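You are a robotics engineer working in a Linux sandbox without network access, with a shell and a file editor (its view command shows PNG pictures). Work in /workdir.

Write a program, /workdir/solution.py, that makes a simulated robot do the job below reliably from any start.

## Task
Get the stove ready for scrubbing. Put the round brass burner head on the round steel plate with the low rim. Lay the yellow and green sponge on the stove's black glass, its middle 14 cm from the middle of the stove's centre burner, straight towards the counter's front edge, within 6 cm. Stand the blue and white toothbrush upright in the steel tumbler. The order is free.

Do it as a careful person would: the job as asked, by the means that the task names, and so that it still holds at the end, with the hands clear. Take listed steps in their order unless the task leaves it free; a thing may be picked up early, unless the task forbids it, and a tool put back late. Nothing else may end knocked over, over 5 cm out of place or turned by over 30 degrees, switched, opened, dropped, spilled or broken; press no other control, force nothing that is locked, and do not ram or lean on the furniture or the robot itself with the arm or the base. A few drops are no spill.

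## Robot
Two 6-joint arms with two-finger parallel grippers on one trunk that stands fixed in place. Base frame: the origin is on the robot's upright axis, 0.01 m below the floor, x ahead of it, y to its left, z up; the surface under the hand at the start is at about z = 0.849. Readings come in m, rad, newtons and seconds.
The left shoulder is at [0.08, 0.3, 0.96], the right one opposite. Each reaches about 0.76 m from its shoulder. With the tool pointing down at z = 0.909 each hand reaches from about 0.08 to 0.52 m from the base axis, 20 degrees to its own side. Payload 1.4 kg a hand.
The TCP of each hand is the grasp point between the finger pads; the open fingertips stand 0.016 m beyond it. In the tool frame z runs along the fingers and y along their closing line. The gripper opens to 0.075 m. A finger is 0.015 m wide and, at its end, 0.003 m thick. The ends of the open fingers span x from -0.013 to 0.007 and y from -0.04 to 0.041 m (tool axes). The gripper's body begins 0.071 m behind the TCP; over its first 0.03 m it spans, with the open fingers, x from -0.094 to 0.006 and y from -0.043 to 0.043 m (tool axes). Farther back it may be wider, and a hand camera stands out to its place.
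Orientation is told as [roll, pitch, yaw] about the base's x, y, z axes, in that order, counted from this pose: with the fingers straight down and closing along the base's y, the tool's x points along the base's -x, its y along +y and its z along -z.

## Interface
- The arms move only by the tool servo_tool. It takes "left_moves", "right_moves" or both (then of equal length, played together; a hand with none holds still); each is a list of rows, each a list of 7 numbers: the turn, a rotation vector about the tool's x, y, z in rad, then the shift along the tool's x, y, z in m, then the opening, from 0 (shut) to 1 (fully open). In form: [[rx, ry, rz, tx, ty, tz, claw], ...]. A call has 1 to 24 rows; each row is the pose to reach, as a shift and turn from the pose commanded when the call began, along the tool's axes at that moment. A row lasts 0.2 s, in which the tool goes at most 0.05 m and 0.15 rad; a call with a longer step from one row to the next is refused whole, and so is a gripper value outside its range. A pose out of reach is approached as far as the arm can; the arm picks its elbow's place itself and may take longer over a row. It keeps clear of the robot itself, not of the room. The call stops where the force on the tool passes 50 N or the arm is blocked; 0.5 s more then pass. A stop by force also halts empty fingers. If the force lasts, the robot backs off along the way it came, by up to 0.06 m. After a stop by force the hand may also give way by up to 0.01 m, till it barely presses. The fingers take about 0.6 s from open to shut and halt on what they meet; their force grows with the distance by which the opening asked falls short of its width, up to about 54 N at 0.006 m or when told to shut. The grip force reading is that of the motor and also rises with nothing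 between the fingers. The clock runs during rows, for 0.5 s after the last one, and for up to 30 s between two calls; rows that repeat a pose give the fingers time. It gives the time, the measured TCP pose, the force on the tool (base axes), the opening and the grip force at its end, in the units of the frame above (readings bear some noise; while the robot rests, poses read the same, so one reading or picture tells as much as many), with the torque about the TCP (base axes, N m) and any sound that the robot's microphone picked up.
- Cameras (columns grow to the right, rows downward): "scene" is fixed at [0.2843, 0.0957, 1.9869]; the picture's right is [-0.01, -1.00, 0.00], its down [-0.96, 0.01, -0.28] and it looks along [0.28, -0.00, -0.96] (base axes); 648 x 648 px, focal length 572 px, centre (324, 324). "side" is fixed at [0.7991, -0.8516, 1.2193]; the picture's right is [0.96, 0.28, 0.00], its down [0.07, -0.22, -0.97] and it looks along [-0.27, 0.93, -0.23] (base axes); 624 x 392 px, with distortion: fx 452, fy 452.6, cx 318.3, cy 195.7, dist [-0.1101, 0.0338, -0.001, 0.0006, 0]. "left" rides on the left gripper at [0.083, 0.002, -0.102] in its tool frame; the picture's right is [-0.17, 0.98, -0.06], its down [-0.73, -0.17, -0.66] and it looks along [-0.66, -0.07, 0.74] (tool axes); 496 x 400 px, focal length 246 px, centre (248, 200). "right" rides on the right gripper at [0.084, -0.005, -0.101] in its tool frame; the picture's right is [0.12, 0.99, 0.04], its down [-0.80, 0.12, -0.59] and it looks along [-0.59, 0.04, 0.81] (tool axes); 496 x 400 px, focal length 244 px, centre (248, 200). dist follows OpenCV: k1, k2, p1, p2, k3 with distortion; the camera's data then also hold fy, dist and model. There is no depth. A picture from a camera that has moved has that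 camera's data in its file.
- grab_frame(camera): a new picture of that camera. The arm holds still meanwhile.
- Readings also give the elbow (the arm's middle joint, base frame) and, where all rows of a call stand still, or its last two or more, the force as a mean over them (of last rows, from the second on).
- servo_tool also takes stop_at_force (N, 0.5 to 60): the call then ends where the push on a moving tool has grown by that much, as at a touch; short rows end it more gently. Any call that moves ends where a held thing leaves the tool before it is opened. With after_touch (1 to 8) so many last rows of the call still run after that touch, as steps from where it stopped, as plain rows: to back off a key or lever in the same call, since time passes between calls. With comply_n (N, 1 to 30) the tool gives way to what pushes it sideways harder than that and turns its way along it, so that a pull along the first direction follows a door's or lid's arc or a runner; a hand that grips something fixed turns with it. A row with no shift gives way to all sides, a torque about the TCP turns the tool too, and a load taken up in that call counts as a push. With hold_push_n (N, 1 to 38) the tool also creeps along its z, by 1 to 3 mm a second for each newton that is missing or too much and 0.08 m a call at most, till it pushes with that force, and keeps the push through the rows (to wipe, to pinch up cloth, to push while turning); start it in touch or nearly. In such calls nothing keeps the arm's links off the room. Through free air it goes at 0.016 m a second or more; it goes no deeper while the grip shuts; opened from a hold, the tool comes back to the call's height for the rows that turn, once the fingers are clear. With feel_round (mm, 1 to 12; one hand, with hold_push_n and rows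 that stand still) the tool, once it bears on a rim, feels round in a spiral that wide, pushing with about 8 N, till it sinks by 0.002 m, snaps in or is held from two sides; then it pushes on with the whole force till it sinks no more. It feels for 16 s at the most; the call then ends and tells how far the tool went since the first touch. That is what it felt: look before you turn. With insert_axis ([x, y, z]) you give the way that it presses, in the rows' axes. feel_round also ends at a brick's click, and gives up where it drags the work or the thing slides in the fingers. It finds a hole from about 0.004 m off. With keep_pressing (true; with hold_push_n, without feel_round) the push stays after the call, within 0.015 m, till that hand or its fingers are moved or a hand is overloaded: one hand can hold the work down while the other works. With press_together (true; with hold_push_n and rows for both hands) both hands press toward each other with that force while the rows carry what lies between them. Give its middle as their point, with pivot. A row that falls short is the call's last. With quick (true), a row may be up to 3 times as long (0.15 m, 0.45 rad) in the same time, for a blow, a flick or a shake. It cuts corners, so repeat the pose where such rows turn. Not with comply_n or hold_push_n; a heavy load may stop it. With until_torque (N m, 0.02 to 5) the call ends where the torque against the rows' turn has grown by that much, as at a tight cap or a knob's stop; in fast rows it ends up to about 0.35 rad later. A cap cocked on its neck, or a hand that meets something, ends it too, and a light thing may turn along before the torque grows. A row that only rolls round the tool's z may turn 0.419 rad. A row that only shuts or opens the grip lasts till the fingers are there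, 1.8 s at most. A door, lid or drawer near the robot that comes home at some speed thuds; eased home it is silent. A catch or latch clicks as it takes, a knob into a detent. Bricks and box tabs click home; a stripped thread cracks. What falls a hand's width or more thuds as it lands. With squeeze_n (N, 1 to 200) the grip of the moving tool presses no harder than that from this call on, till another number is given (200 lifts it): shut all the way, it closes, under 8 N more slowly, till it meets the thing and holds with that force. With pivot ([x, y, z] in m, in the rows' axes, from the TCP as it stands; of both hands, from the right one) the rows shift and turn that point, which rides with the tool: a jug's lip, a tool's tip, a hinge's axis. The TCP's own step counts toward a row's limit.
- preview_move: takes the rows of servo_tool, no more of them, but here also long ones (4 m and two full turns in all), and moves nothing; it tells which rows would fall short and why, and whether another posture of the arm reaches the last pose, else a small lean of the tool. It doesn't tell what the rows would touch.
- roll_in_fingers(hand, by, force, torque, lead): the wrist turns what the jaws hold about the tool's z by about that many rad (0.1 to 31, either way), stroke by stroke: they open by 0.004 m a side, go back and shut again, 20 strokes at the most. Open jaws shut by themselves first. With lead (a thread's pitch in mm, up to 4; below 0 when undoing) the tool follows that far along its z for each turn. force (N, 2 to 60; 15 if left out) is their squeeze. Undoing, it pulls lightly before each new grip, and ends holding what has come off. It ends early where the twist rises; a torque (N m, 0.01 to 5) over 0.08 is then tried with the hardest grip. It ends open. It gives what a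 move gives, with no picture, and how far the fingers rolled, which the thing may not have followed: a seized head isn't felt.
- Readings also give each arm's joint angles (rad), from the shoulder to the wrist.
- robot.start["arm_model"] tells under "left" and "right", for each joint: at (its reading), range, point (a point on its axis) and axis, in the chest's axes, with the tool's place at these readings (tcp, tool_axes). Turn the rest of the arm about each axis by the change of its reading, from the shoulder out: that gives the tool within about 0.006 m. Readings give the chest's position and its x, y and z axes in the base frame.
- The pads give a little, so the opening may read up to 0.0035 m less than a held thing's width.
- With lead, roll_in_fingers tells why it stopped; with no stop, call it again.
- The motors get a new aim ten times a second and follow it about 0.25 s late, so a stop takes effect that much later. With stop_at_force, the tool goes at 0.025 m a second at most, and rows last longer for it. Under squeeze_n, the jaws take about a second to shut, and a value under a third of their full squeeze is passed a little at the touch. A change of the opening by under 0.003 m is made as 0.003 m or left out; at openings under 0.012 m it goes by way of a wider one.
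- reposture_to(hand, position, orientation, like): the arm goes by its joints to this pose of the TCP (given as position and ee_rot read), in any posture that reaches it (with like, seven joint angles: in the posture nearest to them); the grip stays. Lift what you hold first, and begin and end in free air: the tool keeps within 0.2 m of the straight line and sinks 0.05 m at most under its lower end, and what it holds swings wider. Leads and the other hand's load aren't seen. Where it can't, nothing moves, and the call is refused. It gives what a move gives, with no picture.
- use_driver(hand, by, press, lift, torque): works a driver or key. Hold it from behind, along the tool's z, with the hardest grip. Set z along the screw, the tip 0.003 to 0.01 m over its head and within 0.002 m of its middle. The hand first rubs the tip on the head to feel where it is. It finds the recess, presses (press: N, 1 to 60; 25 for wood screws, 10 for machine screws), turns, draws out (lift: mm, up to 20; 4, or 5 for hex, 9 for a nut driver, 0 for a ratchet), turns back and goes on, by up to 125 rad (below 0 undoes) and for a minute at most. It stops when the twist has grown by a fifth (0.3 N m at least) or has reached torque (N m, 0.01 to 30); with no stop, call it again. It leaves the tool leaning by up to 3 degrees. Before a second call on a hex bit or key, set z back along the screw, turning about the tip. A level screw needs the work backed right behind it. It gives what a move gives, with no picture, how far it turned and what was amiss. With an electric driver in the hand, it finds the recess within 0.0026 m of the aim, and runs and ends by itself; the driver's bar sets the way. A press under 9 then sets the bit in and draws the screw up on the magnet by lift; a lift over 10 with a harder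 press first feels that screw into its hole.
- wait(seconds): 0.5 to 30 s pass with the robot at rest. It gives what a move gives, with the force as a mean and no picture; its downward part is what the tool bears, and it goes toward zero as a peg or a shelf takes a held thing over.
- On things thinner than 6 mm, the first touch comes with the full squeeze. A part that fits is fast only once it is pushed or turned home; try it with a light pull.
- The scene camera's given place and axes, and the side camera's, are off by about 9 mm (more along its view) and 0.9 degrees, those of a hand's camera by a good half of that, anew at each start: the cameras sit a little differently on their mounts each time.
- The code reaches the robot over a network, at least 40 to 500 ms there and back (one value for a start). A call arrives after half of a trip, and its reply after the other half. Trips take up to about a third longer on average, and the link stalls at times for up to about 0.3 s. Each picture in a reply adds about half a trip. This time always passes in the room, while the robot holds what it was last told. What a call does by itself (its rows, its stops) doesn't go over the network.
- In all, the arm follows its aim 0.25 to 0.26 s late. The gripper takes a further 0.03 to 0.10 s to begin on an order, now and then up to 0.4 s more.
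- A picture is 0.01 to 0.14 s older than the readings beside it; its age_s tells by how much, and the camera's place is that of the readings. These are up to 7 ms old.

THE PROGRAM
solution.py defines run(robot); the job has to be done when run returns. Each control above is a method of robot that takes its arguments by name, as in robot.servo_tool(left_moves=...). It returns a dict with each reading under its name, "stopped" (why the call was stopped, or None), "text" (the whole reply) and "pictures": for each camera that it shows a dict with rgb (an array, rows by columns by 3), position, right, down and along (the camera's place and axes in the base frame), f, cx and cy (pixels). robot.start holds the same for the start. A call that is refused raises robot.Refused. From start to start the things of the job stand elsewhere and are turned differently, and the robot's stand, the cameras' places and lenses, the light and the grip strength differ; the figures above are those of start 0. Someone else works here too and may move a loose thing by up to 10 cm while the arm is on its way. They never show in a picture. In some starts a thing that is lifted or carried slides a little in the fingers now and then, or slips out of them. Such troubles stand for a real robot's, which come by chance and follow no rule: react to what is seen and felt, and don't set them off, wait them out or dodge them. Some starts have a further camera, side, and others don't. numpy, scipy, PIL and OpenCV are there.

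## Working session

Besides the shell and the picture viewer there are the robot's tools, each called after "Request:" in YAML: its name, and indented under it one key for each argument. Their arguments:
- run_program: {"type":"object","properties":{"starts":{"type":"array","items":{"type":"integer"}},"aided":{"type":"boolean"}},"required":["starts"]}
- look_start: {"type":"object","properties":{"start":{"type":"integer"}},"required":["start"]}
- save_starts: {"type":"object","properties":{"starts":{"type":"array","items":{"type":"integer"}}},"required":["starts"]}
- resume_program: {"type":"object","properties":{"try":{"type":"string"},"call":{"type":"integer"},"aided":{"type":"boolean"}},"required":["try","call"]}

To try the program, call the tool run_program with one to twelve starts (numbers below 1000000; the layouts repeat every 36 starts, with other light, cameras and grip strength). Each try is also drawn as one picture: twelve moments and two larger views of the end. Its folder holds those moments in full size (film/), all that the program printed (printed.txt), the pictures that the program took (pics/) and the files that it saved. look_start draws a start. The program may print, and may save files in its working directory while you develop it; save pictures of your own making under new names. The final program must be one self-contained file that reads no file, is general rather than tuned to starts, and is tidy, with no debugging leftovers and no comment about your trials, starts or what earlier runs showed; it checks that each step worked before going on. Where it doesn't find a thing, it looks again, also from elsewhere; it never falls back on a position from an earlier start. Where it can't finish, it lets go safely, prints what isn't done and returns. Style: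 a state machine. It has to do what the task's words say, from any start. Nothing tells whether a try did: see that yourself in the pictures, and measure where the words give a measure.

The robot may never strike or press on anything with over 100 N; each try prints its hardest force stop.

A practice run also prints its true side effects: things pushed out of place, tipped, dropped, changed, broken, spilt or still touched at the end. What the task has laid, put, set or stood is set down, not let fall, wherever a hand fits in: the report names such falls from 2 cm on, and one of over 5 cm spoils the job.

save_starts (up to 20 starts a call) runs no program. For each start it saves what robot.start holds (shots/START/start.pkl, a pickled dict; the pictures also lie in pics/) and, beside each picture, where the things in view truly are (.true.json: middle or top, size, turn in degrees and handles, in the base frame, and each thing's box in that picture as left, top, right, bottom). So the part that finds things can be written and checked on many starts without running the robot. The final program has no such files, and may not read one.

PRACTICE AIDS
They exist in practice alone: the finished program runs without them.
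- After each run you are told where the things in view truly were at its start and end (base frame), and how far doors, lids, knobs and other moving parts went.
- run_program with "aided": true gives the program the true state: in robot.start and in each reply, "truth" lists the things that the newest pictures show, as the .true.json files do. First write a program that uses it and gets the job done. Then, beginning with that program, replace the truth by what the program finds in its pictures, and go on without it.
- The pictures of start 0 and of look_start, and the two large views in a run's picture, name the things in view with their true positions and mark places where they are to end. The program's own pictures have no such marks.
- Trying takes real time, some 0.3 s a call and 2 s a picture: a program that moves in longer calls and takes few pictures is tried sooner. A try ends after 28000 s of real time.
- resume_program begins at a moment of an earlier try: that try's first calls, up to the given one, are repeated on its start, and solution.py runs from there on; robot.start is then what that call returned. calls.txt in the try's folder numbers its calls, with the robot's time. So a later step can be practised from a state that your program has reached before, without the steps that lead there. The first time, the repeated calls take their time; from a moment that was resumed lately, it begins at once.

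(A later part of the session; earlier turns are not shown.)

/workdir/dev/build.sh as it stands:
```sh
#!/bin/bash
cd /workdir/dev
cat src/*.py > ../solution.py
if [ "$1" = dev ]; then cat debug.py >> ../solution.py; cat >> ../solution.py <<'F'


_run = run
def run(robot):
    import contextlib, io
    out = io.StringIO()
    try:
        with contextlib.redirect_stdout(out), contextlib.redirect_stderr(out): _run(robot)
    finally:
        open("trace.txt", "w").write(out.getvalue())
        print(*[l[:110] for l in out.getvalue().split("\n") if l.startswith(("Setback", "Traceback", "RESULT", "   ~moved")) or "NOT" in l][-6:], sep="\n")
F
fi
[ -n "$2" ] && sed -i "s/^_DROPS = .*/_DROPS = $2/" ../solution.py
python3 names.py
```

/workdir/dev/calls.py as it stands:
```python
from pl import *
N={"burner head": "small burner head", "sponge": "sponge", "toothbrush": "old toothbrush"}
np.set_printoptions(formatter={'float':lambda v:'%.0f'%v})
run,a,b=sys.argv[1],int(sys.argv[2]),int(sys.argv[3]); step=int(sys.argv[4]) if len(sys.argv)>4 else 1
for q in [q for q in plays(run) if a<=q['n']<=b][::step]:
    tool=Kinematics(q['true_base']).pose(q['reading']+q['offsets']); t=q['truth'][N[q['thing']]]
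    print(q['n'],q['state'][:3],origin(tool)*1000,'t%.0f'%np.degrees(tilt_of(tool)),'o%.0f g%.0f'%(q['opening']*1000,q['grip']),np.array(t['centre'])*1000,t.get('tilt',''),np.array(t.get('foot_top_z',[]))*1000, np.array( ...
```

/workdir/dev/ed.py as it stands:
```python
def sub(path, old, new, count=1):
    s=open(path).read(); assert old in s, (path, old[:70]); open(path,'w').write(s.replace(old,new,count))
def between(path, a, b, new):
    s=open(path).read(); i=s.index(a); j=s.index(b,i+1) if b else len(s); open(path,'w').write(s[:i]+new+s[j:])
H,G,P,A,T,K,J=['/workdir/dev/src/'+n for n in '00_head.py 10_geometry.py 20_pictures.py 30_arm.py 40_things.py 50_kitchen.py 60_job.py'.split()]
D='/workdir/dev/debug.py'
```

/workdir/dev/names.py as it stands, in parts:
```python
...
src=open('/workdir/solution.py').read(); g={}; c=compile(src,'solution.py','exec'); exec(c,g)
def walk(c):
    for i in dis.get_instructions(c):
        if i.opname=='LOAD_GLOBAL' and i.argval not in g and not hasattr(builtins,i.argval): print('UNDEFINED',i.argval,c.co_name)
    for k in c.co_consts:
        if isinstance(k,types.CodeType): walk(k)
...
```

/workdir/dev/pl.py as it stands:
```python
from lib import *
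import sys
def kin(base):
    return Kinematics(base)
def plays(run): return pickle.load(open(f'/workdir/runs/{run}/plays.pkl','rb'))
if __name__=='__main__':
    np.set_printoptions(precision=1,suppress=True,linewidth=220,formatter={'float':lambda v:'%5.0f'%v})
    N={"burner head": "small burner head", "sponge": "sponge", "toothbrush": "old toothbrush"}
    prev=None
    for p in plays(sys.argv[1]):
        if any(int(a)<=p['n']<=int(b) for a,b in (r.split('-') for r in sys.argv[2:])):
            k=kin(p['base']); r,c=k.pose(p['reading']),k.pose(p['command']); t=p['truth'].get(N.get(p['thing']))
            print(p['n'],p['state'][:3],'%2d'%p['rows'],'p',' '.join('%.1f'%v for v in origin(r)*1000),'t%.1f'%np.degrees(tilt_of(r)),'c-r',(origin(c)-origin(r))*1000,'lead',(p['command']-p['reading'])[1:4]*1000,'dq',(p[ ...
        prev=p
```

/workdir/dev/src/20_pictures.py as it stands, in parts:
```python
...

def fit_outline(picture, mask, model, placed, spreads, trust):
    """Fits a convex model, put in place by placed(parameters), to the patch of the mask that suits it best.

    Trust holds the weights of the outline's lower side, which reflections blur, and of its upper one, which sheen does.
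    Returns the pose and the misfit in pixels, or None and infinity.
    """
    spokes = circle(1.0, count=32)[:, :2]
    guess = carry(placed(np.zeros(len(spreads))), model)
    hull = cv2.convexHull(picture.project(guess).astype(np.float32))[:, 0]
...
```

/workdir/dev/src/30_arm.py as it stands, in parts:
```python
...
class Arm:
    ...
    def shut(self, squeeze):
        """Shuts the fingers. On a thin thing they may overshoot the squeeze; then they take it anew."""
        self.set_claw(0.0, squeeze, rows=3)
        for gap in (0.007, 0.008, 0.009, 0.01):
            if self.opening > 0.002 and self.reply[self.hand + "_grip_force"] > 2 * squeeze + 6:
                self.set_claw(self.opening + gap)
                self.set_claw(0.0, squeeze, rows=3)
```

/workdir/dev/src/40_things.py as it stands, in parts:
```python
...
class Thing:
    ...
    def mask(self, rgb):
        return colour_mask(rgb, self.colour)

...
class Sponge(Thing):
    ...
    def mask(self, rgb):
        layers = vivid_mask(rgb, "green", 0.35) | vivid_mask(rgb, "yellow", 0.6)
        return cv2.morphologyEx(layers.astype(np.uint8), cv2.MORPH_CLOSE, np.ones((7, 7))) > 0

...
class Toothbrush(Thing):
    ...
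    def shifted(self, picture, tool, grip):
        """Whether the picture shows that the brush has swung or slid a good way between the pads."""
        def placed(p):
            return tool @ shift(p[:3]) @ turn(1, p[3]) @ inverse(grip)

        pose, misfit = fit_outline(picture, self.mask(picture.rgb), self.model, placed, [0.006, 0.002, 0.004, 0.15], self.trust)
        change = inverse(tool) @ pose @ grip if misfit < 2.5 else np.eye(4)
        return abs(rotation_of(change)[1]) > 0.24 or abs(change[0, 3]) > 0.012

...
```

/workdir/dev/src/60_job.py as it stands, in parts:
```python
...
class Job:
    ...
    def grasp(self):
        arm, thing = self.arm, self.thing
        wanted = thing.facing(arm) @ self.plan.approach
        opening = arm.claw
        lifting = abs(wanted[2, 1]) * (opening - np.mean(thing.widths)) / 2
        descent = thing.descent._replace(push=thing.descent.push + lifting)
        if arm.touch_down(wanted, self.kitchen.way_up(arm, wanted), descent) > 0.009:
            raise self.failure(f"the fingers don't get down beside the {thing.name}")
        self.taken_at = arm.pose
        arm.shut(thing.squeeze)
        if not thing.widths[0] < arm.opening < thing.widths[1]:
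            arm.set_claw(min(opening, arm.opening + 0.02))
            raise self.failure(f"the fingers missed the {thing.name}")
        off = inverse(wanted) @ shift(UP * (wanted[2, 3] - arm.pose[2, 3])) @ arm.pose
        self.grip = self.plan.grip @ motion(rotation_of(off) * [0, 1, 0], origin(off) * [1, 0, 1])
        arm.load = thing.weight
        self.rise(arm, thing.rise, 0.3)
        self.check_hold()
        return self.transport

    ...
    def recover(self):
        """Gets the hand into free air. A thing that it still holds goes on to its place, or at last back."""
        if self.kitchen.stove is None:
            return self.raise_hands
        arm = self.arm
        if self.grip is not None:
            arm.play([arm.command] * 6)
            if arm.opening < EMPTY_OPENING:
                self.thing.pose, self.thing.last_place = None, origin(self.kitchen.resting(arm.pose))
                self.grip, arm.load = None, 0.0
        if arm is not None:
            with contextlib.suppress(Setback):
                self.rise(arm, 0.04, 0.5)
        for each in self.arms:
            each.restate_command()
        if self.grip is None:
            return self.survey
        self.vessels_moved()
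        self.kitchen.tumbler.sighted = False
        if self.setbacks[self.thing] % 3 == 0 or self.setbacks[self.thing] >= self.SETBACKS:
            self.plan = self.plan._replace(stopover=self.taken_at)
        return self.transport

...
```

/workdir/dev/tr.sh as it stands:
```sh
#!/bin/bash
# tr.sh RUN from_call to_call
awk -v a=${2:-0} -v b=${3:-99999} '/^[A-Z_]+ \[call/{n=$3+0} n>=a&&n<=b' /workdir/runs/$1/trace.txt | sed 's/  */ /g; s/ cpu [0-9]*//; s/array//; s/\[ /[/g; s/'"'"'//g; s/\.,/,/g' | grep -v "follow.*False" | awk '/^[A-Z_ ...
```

Request:
run_program:
  starts: [22,23,25,29,36,40,44,52]
  aided: true

```text
start 22: the program ran to its end; ended at 293 s after 160 calls; force stops 0; side effects: toothbrush is still touched; picture: runs/021_start22/film.png
truly, at the start (base frame, m): small burner head middle [0.723, 0.121, 0.948], turned -85.0 degrees; steel plate middle [0.509, -0.065, 0.849], turned -72.0 degrees; sponge middle [0.436, 0.167, 0.852]; gas stove middle [0.878, 0.136, 0.893], turned -85.0 degrees; old toothbrush middle [0.512, -0.399, 0.844], turned 13.0 degrees; steel tumbler middle [0.513, -0.323, 0.882], turned -172.0 degrees; large burner knob middle [0.655, 0.179, 0.896], turned to 0.0 degrees (shut 0.0, open 170.0); small burner knob middle [0.661, 0.113, 0.896], turned to 0.0 degrees (shut 0.0, open 170.0); medium burner knob middle [0.667, 0.048, 0.896], turned to 0.0 degrees (shut 0.0, open 170.0); large burner drip tray middle [0.776, 0.369, 0.934], turned -85.0 degrees; top stove unit pan drawer middle [0.637, -0.009, 0.716], slid to 0.0 (shut 0.0, open 0.475); right vessel cupboard door middle [0.406, 0.406, 0.451], turned to 0.0 degrees (shut 0.0, open 108.0)
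truly, at the end (base frame, m): small burner head middle [0.526, -0.08, 0.852], turned -112.0 degrees; steel plate middle [0.509, -0.065, 0.849], turned -72.0 degrees; sponge middle [0.76, 0.125, 0.952]; gas stove middle [0.878, 0.136, 0.893], turned -85.0 degrees; old toothbrush middle [0.26, -0.55, 1.066], turned -48.0 degrees; steel tumbler middle [0.513, -0.323, 0.882], turned -172.0 degrees
truly, parts that move: large burner knob turns from 0 (shut) to 170 (open) degrees: 0 at the start, 0 to 0 on the way, 0 at the end; small burner knob turns from 0 (shut) to 170 (open) degrees: 0 at the start, 0 to 0 on the way, 0 at the end; medium burner knob turns from 0 (shut) to 170 (open) degrees: 0 at the start, 0 to 0 on the way, 0 at the end; top stove unit pan drawer slides from 0 (shut) to 475 (open) mm: 0 at the start, 0 to 0 on the way, 0 at the end; right vessel cupboard door turns from 0 (shut) to 108 (open) degrees: 0 at the start, 0 to 0 on the way, 0 at the end; middle stove unit pan drawer slides from 0 (shut) to 475 (open) mm: 0 at the start, 0 to 0 on the way, 0 at the end
Setback: the right arm stopped short (stopped in row 1 (right hand): the held thing left the tool; the command
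   ~moved old toothbrush [0.514, -0.42, 0.844] [0.513, -0.419, 0.877] call 153
   ~moved old toothbrush [0.513, -0.419, 0.877] [0.261, -0.551, 1.064] call 155
   ~moved old toothbrush [0.261, -0.551, 1.064] [0.431, -0.361, 1.018] call 158
   ~moved old toothbrush [0.431, -0.361, 1.018] [0.26, -0.549, 1.066] call 160
RESULT head 23 z3 t0 | sponge 13 b153 z116 | brush 339 z230 t16 tumbler t0 | tries 3 1 2

start 23: the program ran to its end; ended at 242 s after 138 calls; force stops 0; side effects: toothbrush is still touched; picture: runs/021_start23/film.png
truly, at the start (base frame, m): small burner head middle [0.731, 0.207, 0.952], turned -83.0 degrees; steel plate middle [0.44, -0.001, 0.853], turned -99.0 degrees; sponge middle [0.492, 0.237, 0.857]; gas stove middle [0.885, 0.227, 0.897], turned -83.0 degrees; old toothbrush middle [0.366, -0.234, 0.849], turned 90.0 degrees; steel tumbler middle [0.492, -0.247, 0.887], turned 60.0 degrees; large burner knob middle [0.661, 0.263, 0.9], turned to 0.0 degrees (shut 0.0, open 170.0); small burner knob middle [0.669, 0.197, 0.9], turned to 0.0 degrees (shut 0.0, open 170.0); medium burner knob middle [0.677, 0.132, 0.9], turned to 0.0 degrees (shut 0.0, open 170.0); top stove unit pan drawer middle [0.564, 0.065, 0.721], slid to 0.0 (shut 0.0, open 0.475); large burner drip tray middle [0.776, 0.456, 0.939], turned -83.0 degrees
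truly, at the end (base frame, m): small burner head middle [0.435, 0.013, 0.856], turned -114.0 degrees; steel plate middle [0.44, -0.001, 0.853], turned -99.0 degrees; sponge middle [0.761, 0.221, 0.957]; gas stove middle [0.885, 0.227, 0.897], turned -83.0 degrees; old toothbrush middle [0.506, -0.246, 1.051], turned 1.0 degrees; steel tumbler middle [0.492, -0.247, 0.887], turned 60.0 degrees; medium burner drip tray middle [0.835, -0.025, 0.939], turned -83.0 degrees; pan support middle [0.858, -0.314, 0.866], turned -79.0 degrees
truly, parts that move: large burner knob turns from 0 (shut) to 170 (open) degrees: 0 at the start, 0 to 0 on the way, 0 at the end; small burner knob turns from 0 (shut) to 170 (open) degrees: 0 at the start, 0 to 0 on the way, 0 at the end; medium burner knob turns from 0 (shut) to 170 (open) degrees: 0 at the start, 0 to 0 on the way, 0 at the end; top stove unit pan drawer slides from 0 (shut) to 475 (open) mm: 0 at the start, 0 to 0 on the way, 0 at the end; middle stove unit pan drawer slides from 0 (shut) to 475 (open) mm: 0 at the start, 0 to 0 on the way, 0 at the end
Traceback (most recent call last):
RESULT head 15 z3 t0 | sponge 18 b158 z117 | brush 14 z211 t88 tumbler t0 | tries 2 1 2

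start 25: the program ran to its end; ended at 295 s after 195 calls; force stops 0; side effects: toothbrush is still touched; picture: runs/021_start25/film.png
truly, at the start (base frame, m): small burner head middle [0.787, 0.287, 0.96], turned -82.0 degrees; steel plate middle [0.522, 0.053, 0.861], turned 24.0 degrees; sponge middle [0.597, 0.351, 0.864]; gas stove middle [0.94, 0.31, 0.905], turned -82.0 degrees; old toothbrush middle [0.494, -0.259, 0.856], turned 154.0 degrees; steel tumbler middle [0.539, -0.168, 0.894], turned -85.0 degrees; large burner knob middle [0.715, 0.342, 0.908], turned to 0.0 degrees (shut 0.0, open 170.0); small burner knob middle [0.724, 0.276, 0.908], turned to 0.0 degrees (shut 0.0, open 170.0); medium burner knob middle [0.733, 0.211, 0.908], turned to 0.0 degrees (shut 0.0, open 170.0); top stove unit pan drawer middle [0.659, 0.129, 0.728], slid to 0.0 (shut 0.0, open 0.475); pan support middle [0.744, -0.577, 0.874], turned -42.0 degrees
truly, at the end (base frame, m): small burner head middle [0.492, 0.05, 0.864], turned -89.0 degrees; steel plate middle [0.522, 0.053, 0.861], turned 24.0 degrees; sponge middle [0.819, 0.309, 0.964]; gas stove middle [0.94, 0.31, 0.905], turned -82.0 degrees; old toothbrush middle [0.555, -0.165, 1.057], turned 26.0 degrees; steel tumbler middle [0.539, -0.168, 0.894], turned -85.0 degrees; medium burner drip tray middle [0.895, 0.057, 0.946], turned -82.0 degrees
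truly, parts that move: large burner knob turns from 0 (shut) to 170 (open) degrees: 0 at the start, 0 to 0 on the way, 0 at the end; small burner knob turns from 0 (shut) to 170 (open) degrees: 0 at the start, 0 to 0 on the way, 0 at the end; medium burner knob turns from 0 (shut) to 170 (open) degrees: 0 at the start, 0 to 0 on the way, 0 at the end; top stove unit pan drawer slides from 0 (shut) to 475 (open) mm: 0 at the start, 0 to 0 on the way, 0 at the end; middle stove unit pan drawer slides from 0 (shut) to 475 (open) mm: 0 at the start, 0 to 0 on the way, 0 at the end
Setback: the fingers don't get down beside the sponge
Setback: the right arm stopped short (stopped in row 3 (right hand): the held thing left the tool; the command
Traceback (most recent call last):
RESULT head 30 z3 t0 | sponge 15 b155 z116 | brush 16 z209 t83 tumbler t0 | tries 3 2 3

start 29: the program ran to its end; ended at 302 s after 193 calls; force stops 0; side effects: toothbrush is still touched; picture: runs/021_start29/film.png
truly, at the start (base frame, m): small burner head middle [0.734, 0.021, 0.947], turned -94.0 degrees; steel plate middle [0.484, -0.164, 0.848], turned -169.0 degrees; sponge middle [0.601, 0.052, 0.851]; gas stove middle [0.889, 0.011, 0.892], turned -94.0 degrees; old toothbrush middle [0.404, -0.435, 0.843], turned -5.0 degrees; steel tumbler middle [0.573, -0.447, 0.881], turned 27.0 degrees; top stove unit pan drawer middle [0.612, -0.105, 0.715], slid to 0.0 (shut 0.0, open 0.475); large burner knob middle [0.676, 0.09, 0.894], turned to 0.0 degrees (shut 0.0, open 170.0); medium burner knob middle [0.666, -0.042, 0.894], turned to 0.0 degrees (shut 0.0, open 170.0); small burner knob middle [0.671, 0.024, 0.894], turned to 0.0 degrees (shut 0.0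, open 170.0); medium burner drip tray middle [0.791, -0.227, 0.933], turned -94.0 degrees; large burner drip tray middle [0.827, 0.257, 0.933], turned -94.0 degrees; right vessel cupboard door middle [0.446, 0.34, 0.45], turned to 0.0 degrees (shut 0.0, open 108.0)
truly, at the end (base frame, m): small burner head middle [0.451, -0.158, 0.851], turned -106.0 degrees; steel plate middle [0.484, -0.164, 0.848], turned -169.0 degrees; sponge middle [0.761, 0.008, 0.951]; gas stove middle [0.889, 0.011, 0.892], turned -94.0 degrees; old toothbrush middle [0.587, -0.45, 1.045], turned -19.0 degrees; steel tumbler middle [0.573, -0.447, 0.881], turned 27.0 degrees; medium burner drip tray middle [0.791, -0.227, 0.933], turned -94.0 degrees; pan support middle [0.854, -0.519, 0.861], turned -86.0 degrees; pan support middle [0.862, -0.715, 0.861], turned -75.0 degrees; medium burner knob middle [0.666, -0.042, 0.894], turned to 0.0 degrees (shut 0.0, open 170.0)
truly, parts that move: top stove unit pan drawer slides from 0 (shut) to 475 (open) mm: 0 at the start, 0 to 0 on the way, 0 at the end; large burner knob turns from 0 (shut) to 170 (open) degrees: 0 at the start, 0 to 0 on the way, 0 at the end; medium burner knob turns from 0 (shut) to 170 (open) degrees: 0 at the start, 0 to 0 on the way, 0 at the end; small burner knob turns from 0 (shut) to 170 (open) degrees: 0 at the start, 0 to 0 on the way, 0 at the end; right vessel cupboard door turns from 0 (shut) to 108 (open) degrees: 0 at the start, 0 to 0 on the way, 0 at the end
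   ~moved small burner head [0.734, 0.021, 0.947] [0.737, -0.046, 0.947] call 40
Setback: no grip brings the burner head to its place
Traceback (most recent call last):
RESULT head 34 z3 t0 | sponge 26 b162 z116 | brush 14 z210 t83 tumbler t0 | tries 8 3 2

start 36: the program ran to its end; ended at 230 s after 136 calls; force stops 0; side effects: toothbrush is still touched; picture: runs/021_start36/film.png
truly, at the start (base frame, m): small burner head middle [0.765, 0.217, 0.961], turned -83.0 degrees; steel plate middle [0.482, 0.01, 0.862], turned 65.0 degrees; sponge middle [0.492, 0.235, 0.866]; gas stove middle [0.919, 0.238, 0.906], turned -83.0 degrees; old toothbrush middle [0.454, -0.278, 0.858], turned -28.0 degrees; steel tumbler middle [0.581, -0.237, 0.896], turned -150.0 degrees; large burner knob middle [0.694, 0.273, 0.909], turned to 0.0 degrees (shut 0.0, open 170.0); small burner knob middle [0.703, 0.207, 0.909], turned to 0.0 degrees (shut 0.0, open 170.0); medium burner knob middle [0.711, 0.142, 0.909], turned to 0.0 degrees (shut 0.0, open 170.0); pan support middle [0.658, -0.661, 0.875], turned -86.0 degrees; large burner drip tray middle [0.808, 0.467, 0.948], turned -83.0 degrees
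truly, at the end (base frame, m): small burner head middle [0.452, 0.033, 0.865], turned -110.0 degrees; steel plate middle [0.482, 0.01, 0.862], turned 65.0 degrees; sponge middle [0.802, 0.23, 0.966]; gas stove middle [0.919, 0.238, 0.906], turned -83.0 degrees; old toothbrush middle [0.595, -0.236, 1.06], turned 10.0 degrees; steel tumbler middle [0.581, -0.237, 0.896], turned -150.0 degrees; pan support middle [0.871, -0.311, 0.875], turned -78.0 degrees; medium burner drip tray middle [0.871, -0.014, 0.948], turned -83.0 degrees; medium burner knob middle [0.711, 0.142, 0.909], turned to 0.0 degrees (shut 0.0, open 170.0)
truly, parts that move: large burner knob turns from 0 (shut) to 170 (open) degrees: 0 at the start, 0 to 0 on the way, 0 at the end; small burner knob turns from 0 (shut) to 170 (open) degrees: 0 at the start, 0 to 0 on the way, 0 at the end; medium burner knob turns from 0 (shut) to 170 (open) degrees: 0 at the start, 0 to 0 on the way, 0 at the end; middle stove unit pan drawer slides from 0 (shut) to 475 (open) mm: 0 at the start, 0 to 0 on the way, 0 at the end; top stove unit pan drawer slides from 0 (shut) to 475 (open) mm: 0 at the start, 0 to 0 on the way, 0 at the end
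Traceback (most recent call last):
RESULT head 38 z3 t0 | sponge 12 b151 z117 | brush 14 z211 t84 tumbler t0 | tries 2 1 2

start 40: the program ran to its end; ended at 344 s after 198 calls; force stops 0; side effects: toothbrush is still touched; picture: runs/021_start40/film.png
truly, at the start (base frame, m): small burner head middle [0.751, 0.251, 0.945], turned -87.0 degrees; steel plate middle [0.525, 0.069, 0.846], turned -177.0 degrees; sponge middle [0.575, 0.28, 0.849]; gas stove middle [0.906, 0.26, 0.89], turned -87.0 degrees; old toothbrush middle [0.484, -0.343, 0.841], turned -55.0 degrees; steel tumbler middle [0.619, -0.318, 0.879], turned -33.0 degrees; large burner knob middle [0.685, 0.312, 0.893], turned to 0.0 degrees (shut 0.0, open 170.0); small burner knob middle [0.688, 0.246, 0.893], turned to 0.0 degrees (shut 0.0, open 170.0); medium burner knob middle [0.691, 0.18, 0.893], turned to 0.0 degrees (shut 0.0, open 170.0); top stove unit pan drawer middle [0.646, 0.111, 0.713], slid to 0.0 (shut 0.0, open 0.475)
truly, at the end (base frame, m): small burner head middle [0.488, 0.063, 0.849], turned -75.0 degrees; steel plate middle [0.525, 0.069, 0.846], turned -177.0 degrees; sponge middle [0.795, 0.26, 0.949]; gas stove middle [0.906, 0.26, 0.89], turned -87.0 degrees; old toothbrush middle [0.633, -0.317, 1.043], turned 2.0 degrees; steel tumbler middle [0.619, -0.318, 0.879], turned -33.0 degrees; pan support middle [0.937, -0.27, 0.859], turned -79.0 degrees; medium burner drip tray middle [0.838, 0.012, 0.931], turned -87.0 degrees; pan support middle [0.773, -0.666, 0.859], turned -33.0 degrees
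truly, parts that move: large burner knob turns from 0 (shut) to 170 (open) degrees: 0 at the start, 0 to 0 on the way, 0 at the end; small burner knob turns from 0 (shut) to 170 (open) degrees: 0 at the start, 0 to 0 on the way, 0 at the end; medium burner knob turns from 0 (shut) to 170 (open) degrees: 0 at the start, 0 to 0 on the way, 0 at the end; top stove unit pan drawer slides from 0 (shut) to 475 (open) mm: 0 at the start, 0 to 0 on the way, 0 at the end; middle stove unit pan drawer slides from 0 (shut) to 475 (open) mm: 0 at the start, 0 to 0 on the way, 0 at the end
   ~moved old toothbrush [0.484, -0.343, 0.841] [0.515, -0.279, 0.841] call 134
Setback: the toothbrush is gone from under the hand
Traceback (most recent call last):
RESULT head 37 z3 t0 | sponge 7 b145 z116 | brush 14 z210 t84 tumbler t0 | tries 3 1 4

start 44: the program ran to its end; ended at 321 s after 207 calls; force stops 0; side effects: toothbrush is still touched; picture: runs/021_start44/film.png
truly, at the start (base frame, m): small burner head middle [0.725, 0.255, 0.946], turned -84.0 degrees; steel plate middle [0.539, 0.026, 0.847], turned 95.0 degrees; sponge middle [0.454, 0.269, 0.85]; gas stove middle [0.88, 0.272, 0.891], turned -84.0 degrees; old toothbrush middle [0.547, -0.324, 0.842], turned 124.0 degrees; steel tumbler middle [0.537, -0.165, 0.88], turned 161.0 degrees; large burner knob middle [0.656, 0.313, 0.894], turned to 0.0 degrees (shut 0.0, open 170.0); small burner knob middle [0.662, 0.247, 0.894], turned to 0.0 degrees (shut 0.0, open 170.0); medium burner knob middle [0.669, 0.182, 0.894], turned to 0.0 degrees (shut 0.0, open 170.0); top stove unit pan drawer middle [0.627, 0.11, 0.714], slid to 0.0 (shut 0.0, open 0.475); large burner drip tray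 middle [0.776, 0.504, 0.932], turned -84.0 degrees
truly, at the end (base frame, m): small burner head middle [0.53, 0.038, 0.85], turned -107.0 degrees; steel plate middle [0.539, 0.026, 0.847], turned 95.0 degrees; sponge middle [0.764, 0.26, 0.95]; gas stove middle [0.88, 0.272, 0.891], turned -84.0 degrees; old toothbrush middle [0.555, -0.164, 1.045], turned 21.0 degrees; steel tumbler middle [0.537, -0.165, 0.88], turned 161.0 degrees; medium burner drip tray middle [0.823, 0.021, 0.932], turned -84.0 degrees; medium burner knob middle [0.669, 0.182, 0.894], turned to 0.0 degrees (shut 0.0, open 170.0)
truly, parts that move: large burner knob turns from 0 (shut) to 170 (open) degrees: 0 at the start, 0 to 0 on the way, 0 at the end; small burner knob turns from 0 (shut) to 170 (open) degrees: 0 at the start, 0 to 0 on the way, 0 at the end; medium burner knob turns from 0 (shut) to 170 (open) degrees: 0 at the start, 0 to 0 on the way, 0 at the end; top stove unit pan drawer slides from 0 (shut) to 475 (open) mm: 0 at the start, 0 to 0 on the way, 0 at the end; middle stove unit pan drawer slides from 0 (shut) to 475 (open) mm: 0 at the start, 0 to 0 on the way, 0 at the end; lighter button slides from 0 (shut) to 16 (open) mm: -0 at the start, -0 to -0 on the way, -0 at the end
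Setback: the right arm stopped short (stopped in row 6 (right hand): the held thing left the tool; the command
Traceback (most recent call last):
RESULT head 15 z3 t0 | sponge 11 b151 z116 | brush 18 z211 t85 tumbler t0 | tries 2 1 4

start 52: the program ran to its end; ended at 257 s after 149 calls; force stops 0; side effects: toothbrush is still touched; picture: runs/021_start52/film.png
truly, at the start (base frame, m): small burner head middle [0.751, 0.15, 0.944], turned -82.0 degrees; steel plate middle [0.419, -0.061, 0.845], turned -152.0 degrees; sponge middle [0.487, 0.195, 0.848]; gas stove middle [0.904, 0.173, 0.889], turned -82.0 degrees; old toothbrush middle [0.377, -0.386, 0.84], turned -64.0 degrees; steel tumbler middle [0.485, -0.428, 0.878], turned -108.0 degrees; large burner knob middle [0.679, 0.205, 0.892], turned to 0.0 degrees (shut 0.0, open 170.0); small burner knob middle [0.688, 0.139, 0.892], turned to 0.0 degrees (shut 0.0, open 170.0); medium burner knob middle [0.697, 0.074, 0.892], turned to 0.0 degrees (shut 0.0, open 170.0); large burner drip tray middle [0.791, 0.4, 0.93], turned -82.0 degrees; pan support middle [0.838, -0.376, 0.858], turned -80.0 degrees
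truly, at the end (base frame, m): small burner head middle [0.401, -0.051, 0.848], turned -122.0 degrees; steel plate middle [0.419, -0.061, 0.845], turned -152.0 degrees; sponge middle [0.79, 0.169, 0.948]; gas stove middle [0.904, 0.173, 0.889], turned -82.0 degrees; old toothbrush middle [0.564, -0.466, 1.035], turned -12.0 degrees; steel tumbler middle [0.542, -0.462, 0.878], turned -107.0 degrees; pan support middle [0.838, -0.376, 0.858], turned -80.0 degrees; pan support middle [0.846, -0.636, 0.858], turned -139.0 degrees; pan support middle [0.7, -0.777, 0.858], turned -62.0 degrees
truly, parts that move: large burner knob turns from 0 (shut) to 170 (open) degrees: 0 at the start, 0 to 0 on the way, 0 at the end; small burner knob turns from 0 (shut) to 170 (open) degrees: 0 at the start, 0 to 0 on the way, 0 at the end; medium burner knob turns from 0 (shut) to 170 (open) degrees: 0 at the start, 0 to 0 on the way, 0 at the end
   ~moved steel tumbler [0.485, -0.428, 0.878] [0.542, -0.462, 0.878] call 123
Traceback (most recent call last):
RESULT head 21 z3 t0 | sponge 11 b148 z116 | brush 22 z203 t86 tumbler t0 | tries 2 1 3
```

```bash
cd /workdir/dev; grep -h "Error" ../runs/021_*/trace.txt | sort | uniq -c; cat names.py; W=200 ./tr.sh 021_start22 128 | cut -c1-900; python3 calls.py 021_start22 142 156
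```

```text
      7 AttributeError: 'Toothbrush' object has no attribute 'trust'
import dis,sys,builtins,types
src=open('/workdir/solution.py').read(); g={}; c=compile(src,'solution.py','exec'); exec(c,g)
def walk(c):
    for i in dis.get_instructions(c):
        if i.opname=='LOAD_GLOBAL' and i.argval not in g and not hasattr(builtins,i.argval): print('UNDEFINED',i.argval,c.co_name)
    for k in c.co_consts:
        if isinstance(k,types.CodeType): walk(k)
walk(c)

SURVE 130: found plate [0.6 -4. ] tumbler [0.2 -0.2] | burner DONE err [-0.6 -5.7 -3.9] | sponge DONE err [0.3 -9.2 -2.4] | toothb err [1.2 -1.7 -2.4] yaw -0;
CHOOS 132: plan toothbrush (cost 8.87, right, tilt -0, x -0.055, q, ([-17, 47, 68, 66, -5, -5.]), skew -26 lean 5, stop, array([526.2, -431.7, 849.1]));
APPRO 132: sight True [-2.2 -0.2] [0.80, 0.30]; aim True misfit 0.27 scale 0.992 err [2.2 -0. -3.7] yaw -0;
ALIGN 138: settle 0 miss [2.6 1.8 -0.2]; aim True misfit 0.48 scale 0.999 err [5.9 0.4 -4.1] yaw -0; settle 1 miss [-2. 1.4 -1.4]; aim True misfit 0.45 scale 0.999 err [6.8 2.7 -4.4] yaw 0; settle 1 miss [-2.8 1.5 -2.2]; aim True misfit 0.48 scale 1.000 err [6.8 3. -4.5] yaw 0;
GRASP 145: touch 5.1 miss [-0.4 -0.9 5.3] z: 863.2/2 855.8/1 854.2/3 854.0/5 853.8/7 854.0/3; !call 152 servo_tool stopped in row 1 (right hand): the held thing left the tool; the commanded pose is now the measured one [stopped in row 1 (right hand): the held thing left the tool; the commande;Setback: the right arm stopped short (stopped in row 1 (right hand): the held thing left the tool; the commanded pose is now the measured one);
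RECOV 152: ~moved old toothbrush [0.514, -0.42, 0.844] [0.513, -0.419, 0.877] call 153;
SURVE 154: ~moved old toothbrush [0.513, -0.419, 0.877] [0.261, -0.551, 1.064] call 155; found plate [0.6 -4. ] tumbler [0.2 -0.2] | burner DONE err [-0.6 -5.7 -3.9] | sponge DONE err [0.1 -9.1 -2.4] | toothb None;
SEARC 156: found plate [0.6 -4. ] tumbler [0.2 -0.2] | burner DONE err [-0.6 -5.7 -3.9] | sponge DONE err [0.1 -9.1 -2.4] | toothb None; ~moved old toothbrush [0.261, -0.551, 1.064] [0.431, -0.361, 1.018] call 158; found plate [0.6 -4. ] tumbler [0.2 -0.2] | burner DONE err [-0.6 -5.7 -3.9] | sponge DONE err [0.1 -9.1 -2.4] | toothb DONE None;
LET_G 159: ~moved old toothbrush [0.431, -0.361, 1.018] [0.26, -0.549, 1.066] call 160;The burner head is on the plate.;The sponge is on the glass before the centre burner.;The toothbrush is upright in the tumbler.;RESULT head 23 z3 t0 | sponge 13 b153 z116 | brush 339 z230 t16 tumbler t0 | tries 3 1 2;
142 ali [462 -413 878] t0 o41 g0 [512 -399 844] 0 [836 853] [513 -323]
144 ali [462 -410 876] t0 o41 g0 [512 -399 844] 0 [836 853] [513 -323]
146 gra [467 -410 863] t0 o41 g0 [512 -399 844] 0 [836 853] [513 -323]
147 gra [465 -409 856] t0 o41 g0 [512 -399 844] 0 [836 853] [513 -323]
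148 gra [465 -409 854] t0 o41 g0 [512 -399 844] 0 [836 853] [513 -323]
149 gra [465 -409 854] t0 o41 g0 [512 -399 844] 0 [836 853] [513 -323]
150 gra [465 -409 854] t0 o41 g0 [512 -399 844] 0 [836 853] [513 -323]
151 gra [465 -409 854] t0 o41 g0 [512 -399 844] 0 [836 853] [513 -323]
153 rec [464 -411 888] t-0 o16 g5 [513 -419 877] 7 [867 888] [513 -323]
155 sur [228 -512 1058] t17 o16 g5 [261 -551 1064] 16 [1031 1098] [513 -323]
```

```bash
cd /workdir/dev; for r in 25 44; do grep -B7 -A6 "Setback: the right" ../runs/021_start$r/trace.txt | cut -c1-220; echo; done;  grep -B5 "Setback: the fingers" ../runs/021_start25/trace.txt | cut -c1-200
```

```text
   settle 0 miss [0.3 0.9 1.2]
   aim True misfit 0.41 scale 0.991 err [-0.8  0.9 -3.5] yaw -4
   settle 2 miss [-1.6 -0.5  0.2]
   aim True misfit 0.42 scale 0.997 err [-0.8  0.8 -4.3] yaw -5
GRASP [call 159 t 235 cpu 48]
   touch 3.7 miss [-5.6 -4.8  2.4] z: 876.2/2 867.1/3 865.0/2 864.2/4 862.9/5 861.1/6 861.5/3
   !call 167 servo_tool stopped in row 3 (right hand): the held thing left the tool; the commanded pose is now the measured one ['stopped in row 3 (right hand): the held thing left the tool; the commanded pose is now the
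Setback: the right arm stopped short (stopped in row 3 (right hand): the held thing left the tool; the commanded pose is now the measured one)
RECOVER [call 167 t 245 cpu 48]
SURVEY [call 169 t 248 cpu 48]
   found plate [ 2.4 -7.5] tumbler [-1.5 -3.2] | burner DONE err [ 2.6 -7.4 -5.5] | sponge DONE err [  3.9 -14.6  -4. ] | toothb err [-3.5 -2.1 -4. ] yaw -2 tilt 11/0
CHOOSE [call 172 t 255 cpu 52]
   plan toothbrush ('cost 1.18', 'right', 'tilt -16', 'x 0.039', 'q', array([  19.,   27.,  104.,   46.,   15., -105.]), 'skew -11 lean 0', 'stop', None)
APPROACH [call 172 t 255 cpu 53]

   aim True misfit 0.29 scale 0.998 err [-2.6 -5.8 -3.4] yaw -0
GRASP [call 163 t 254 cpu 52]
   touch 2.8 miss [-0.1 -0.8  3.3] z: 865.3/-0 862.8/1 860.0/1 857.6/0 853.5/2 853.0/5 852.9/5 852.8/7 853.3/4
   shut 3 0.0076 10.9
TRANSPORT [call 176 t 270 cpu 52]
   target [ 555.2 -163.4  964.3] tilt 83 q [ 15.  16. 132. -52.  -0.  -0.] room 0.034
   !call 177 servo_tool stopped in row 6 (right hand): the held thing left the tool; the commanded pose is now the measured one ['stopped in row 6 (right hand): the held thing left the tool; the commanded pose is now the
Setback: the right arm stopped short (stopped in row 6 (right hand): the held thing left the tool; the commanded pose is now the measured one)
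RECOVER [call 177 t 272 cpu 52]
SURVEY [call 180 t 276 cpu 52]
   found plate [ 6.7 -6.3] tumbler [ 2.  -4.2] | burner DONE err [ 4.7 -6.  -5.1] | sponge DONE err [  7.7 -13.7  -3.6] | toothb err [-4.7 -6.7 -3.6] yaw -2
CHOOSE [call 182 t 280 cpu 56]
   plan toothbrush ('cost 0.60', 'right', 'tilt -0', 'x 0.035', 'q', array([-19.,  47.,  69.,  64.,  -0.,  98.]), 'skew 0 lean 0', 'stop', None)
APPROACH [call 182 t 280 cpu 57]

   aim True misfit 0.33 scale 1.045 err [-0.9  2.5 -0.9]
   settle 0 miss [0.2 1.  1.6]
   aim True misfit 0.33 scale 1.037 err [-1.   3.6 -0.8]
GRASP [call 83 t 120 cpu 27]
   touch 9.5 miss [6.7 0.8 7.1] z: 896.0/1 893.6/2 889.2/2 882.0/1 881.5/2 880.3/1 880.6/1
Setback: the fingers don't get down beside the sponge
```

```bash
cd /workdir/dev; python3 - <<'E'
from ed import *
sub(T,'''        pose, misfit = fit_outline(picture, self.mask(picture.rgb), self.model, placed, [0.006, 0.002, 0.004, 0.15], self.trust)
''','''        pose, misfit = fit_outline(picture, self.mask(picture.rgb), self.model, placed, [0.006, 0.002, 0.004, 0.15])
''')
sub(P,'def fit_outline(picture, mask, model, placed, spreads, trust):','def fit_outline(picture, mask, model, placed, spreads, trust=(1.0, 1.0)):')
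sub(J,'''        arm.shut(thing.squeeze)
        if not thing.widths[0] < arm.opening < thing.widths[1]:
''','''        with contextlib.suppress(Setback):
            arm.shut(thing.squeeze)
        if not (arm.command_known and thing.widths[0] < arm.opening < thing.widths[1]):
''')
E
cat >> names.py <<'E'
import ast,re
tree=ast.parse(src.split('# ---- development')[0]); stored=set(); used=set(); selfused=set()
for n in ast.walk(tree):
    if isinstance(n,ast.Attribute):
        (stored if isinstance(n.ctx,ast.Store) else used).add(n.attr)
        if isinstance(n.value,ast.Name) and n.value.id in('self','arm','thing','kitchen','picture','view','plan','tumbler','plate'): selfused.add(n.attr)
    if isinstance(n,ast.Name) and isinstance(n.ctx,ast.Load): used.add(n.id)
    if isinstance(n,(ast.ClassDef,ast.Module)):
        for b in n.body:
            if isinstance(b,(ast.FunctionDef,ast.ClassDef)): stored.add(b.name)
            elif isinstance(b,(ast.Assign,ast.AnnAssign)): stored|={x.id for x in ast.walk(b) if isinstance(x,ast.Name) and isinstance(x.ctx,ast.Store)}
if selfused-stored: print('NO SUCH ATTRIBUTE',selfused-stored)
if stored-used: print('unused',stored-used)
E
./build.sh dev; W=140 ./tr.sh 021_start29 36 100 | cut -c1-330
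```

```text
ALIGN 38: ~moved small burner head [0.734, 0.021, 0.947] [0.737, -0.046, 0.947] call 40; settle 2 miss [0.4 -0.2 -2.5]; aim True misfit 0.76 scale 1.000 err [-3.3 -5.9 4. ];
CHOOS 43: plan burner head None;Setback: no grip brings the burner head to its place;
RECOV 43:
SURVE 44: found plate [-0.5 -4.2] tumbler [1.6 -6.4] | burner err [1.5 -7. -4. ] | sponge err [0.2 -3.9 -3.5] | toothb err [-1.2 -10. -3.5] yaw -0;
CHOOS 47: plan burner head (cost 2.81, right, tilt 69, x -0.004, q, ([20, 64, 41, 6, -0, -0.]), skew 0 lean 0, stop, None); matches 21 of 7 pictures; calib right [-0. -0.1 0.1 -1.1 0.6 1.9] mount [5.6 -1.7 3.2] counter 0.8316 [0.835, 0.949] ties 158 stove [-3.2 -1.7] goal [780.2 18.5 931.;
SURVE 65: found plate [10.8 -2.8] tumbler [-1.2 -1.1] | burner err [1.9 -6. -3.4] | sponge err [2.7 -2. -2.9] | toothb err [-2. -2.7 -2.9] yaw -1;
CHOOS 67: plan burner head (cost 3.73, right, tilt 69, x -0.004, q, ([20, 67, 36, 8, 0, 0.]), skew 0 lean 0, stop, None);
APPRO 67: aim True misfit 0.32 scale 0.999 err [12.1 3.1 -6. ]; anchor [-8.1 -7.3 2.1]; follow 0.125 True [0.78, 0.29];
CHOOS 73: plan burner head (cost 4.55, right, tilt 75, x -0.004, q, ([20, 67, 41, -3, -0, 0.]), skew 0 lean 0, stop, None);
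APPRO 73: aim True misfit 0.36 scale 1.000 err [10.4 -2.2 -4.7]; anchor [-8.1 -7.3 2.1]; follow 0.125 True [0.75, 0.26];
CHOOS 77: plan burner head (cost 3.87, right, tilt 78, x -0.004, q, ([20, 69, 41, -8, 0, 0.]), skew 0 lean 0, stop, None);
APPRO 77: aim True misfit 0.49 scale 1.000 err [3.1 -6.2 -3.5]; anchor [-8.1 -7.3 2.1];
ALIGN 82: settle 1 miss [0.7 -0.5 0.6]; aim True misfit 0.90 scale 1.000 err [-0.3 -6.3 1.2];
GRASP 86: touch 2.3 miss [3.7 0.8 -5.3] z: 998.2/3 984.9/2 970.4/0 959.7/-1 948.3/0 945.9/0 943.8/1 941.2/0 940.8/1 940.4/1 940.1/2 940.5/1; shut 1 0.0670 43.9;
TRANS 100: target [445.5 -164.8 854. ] tilt 51 q [25. 16. 132. -15. 19. 16.] room 0.021;
```

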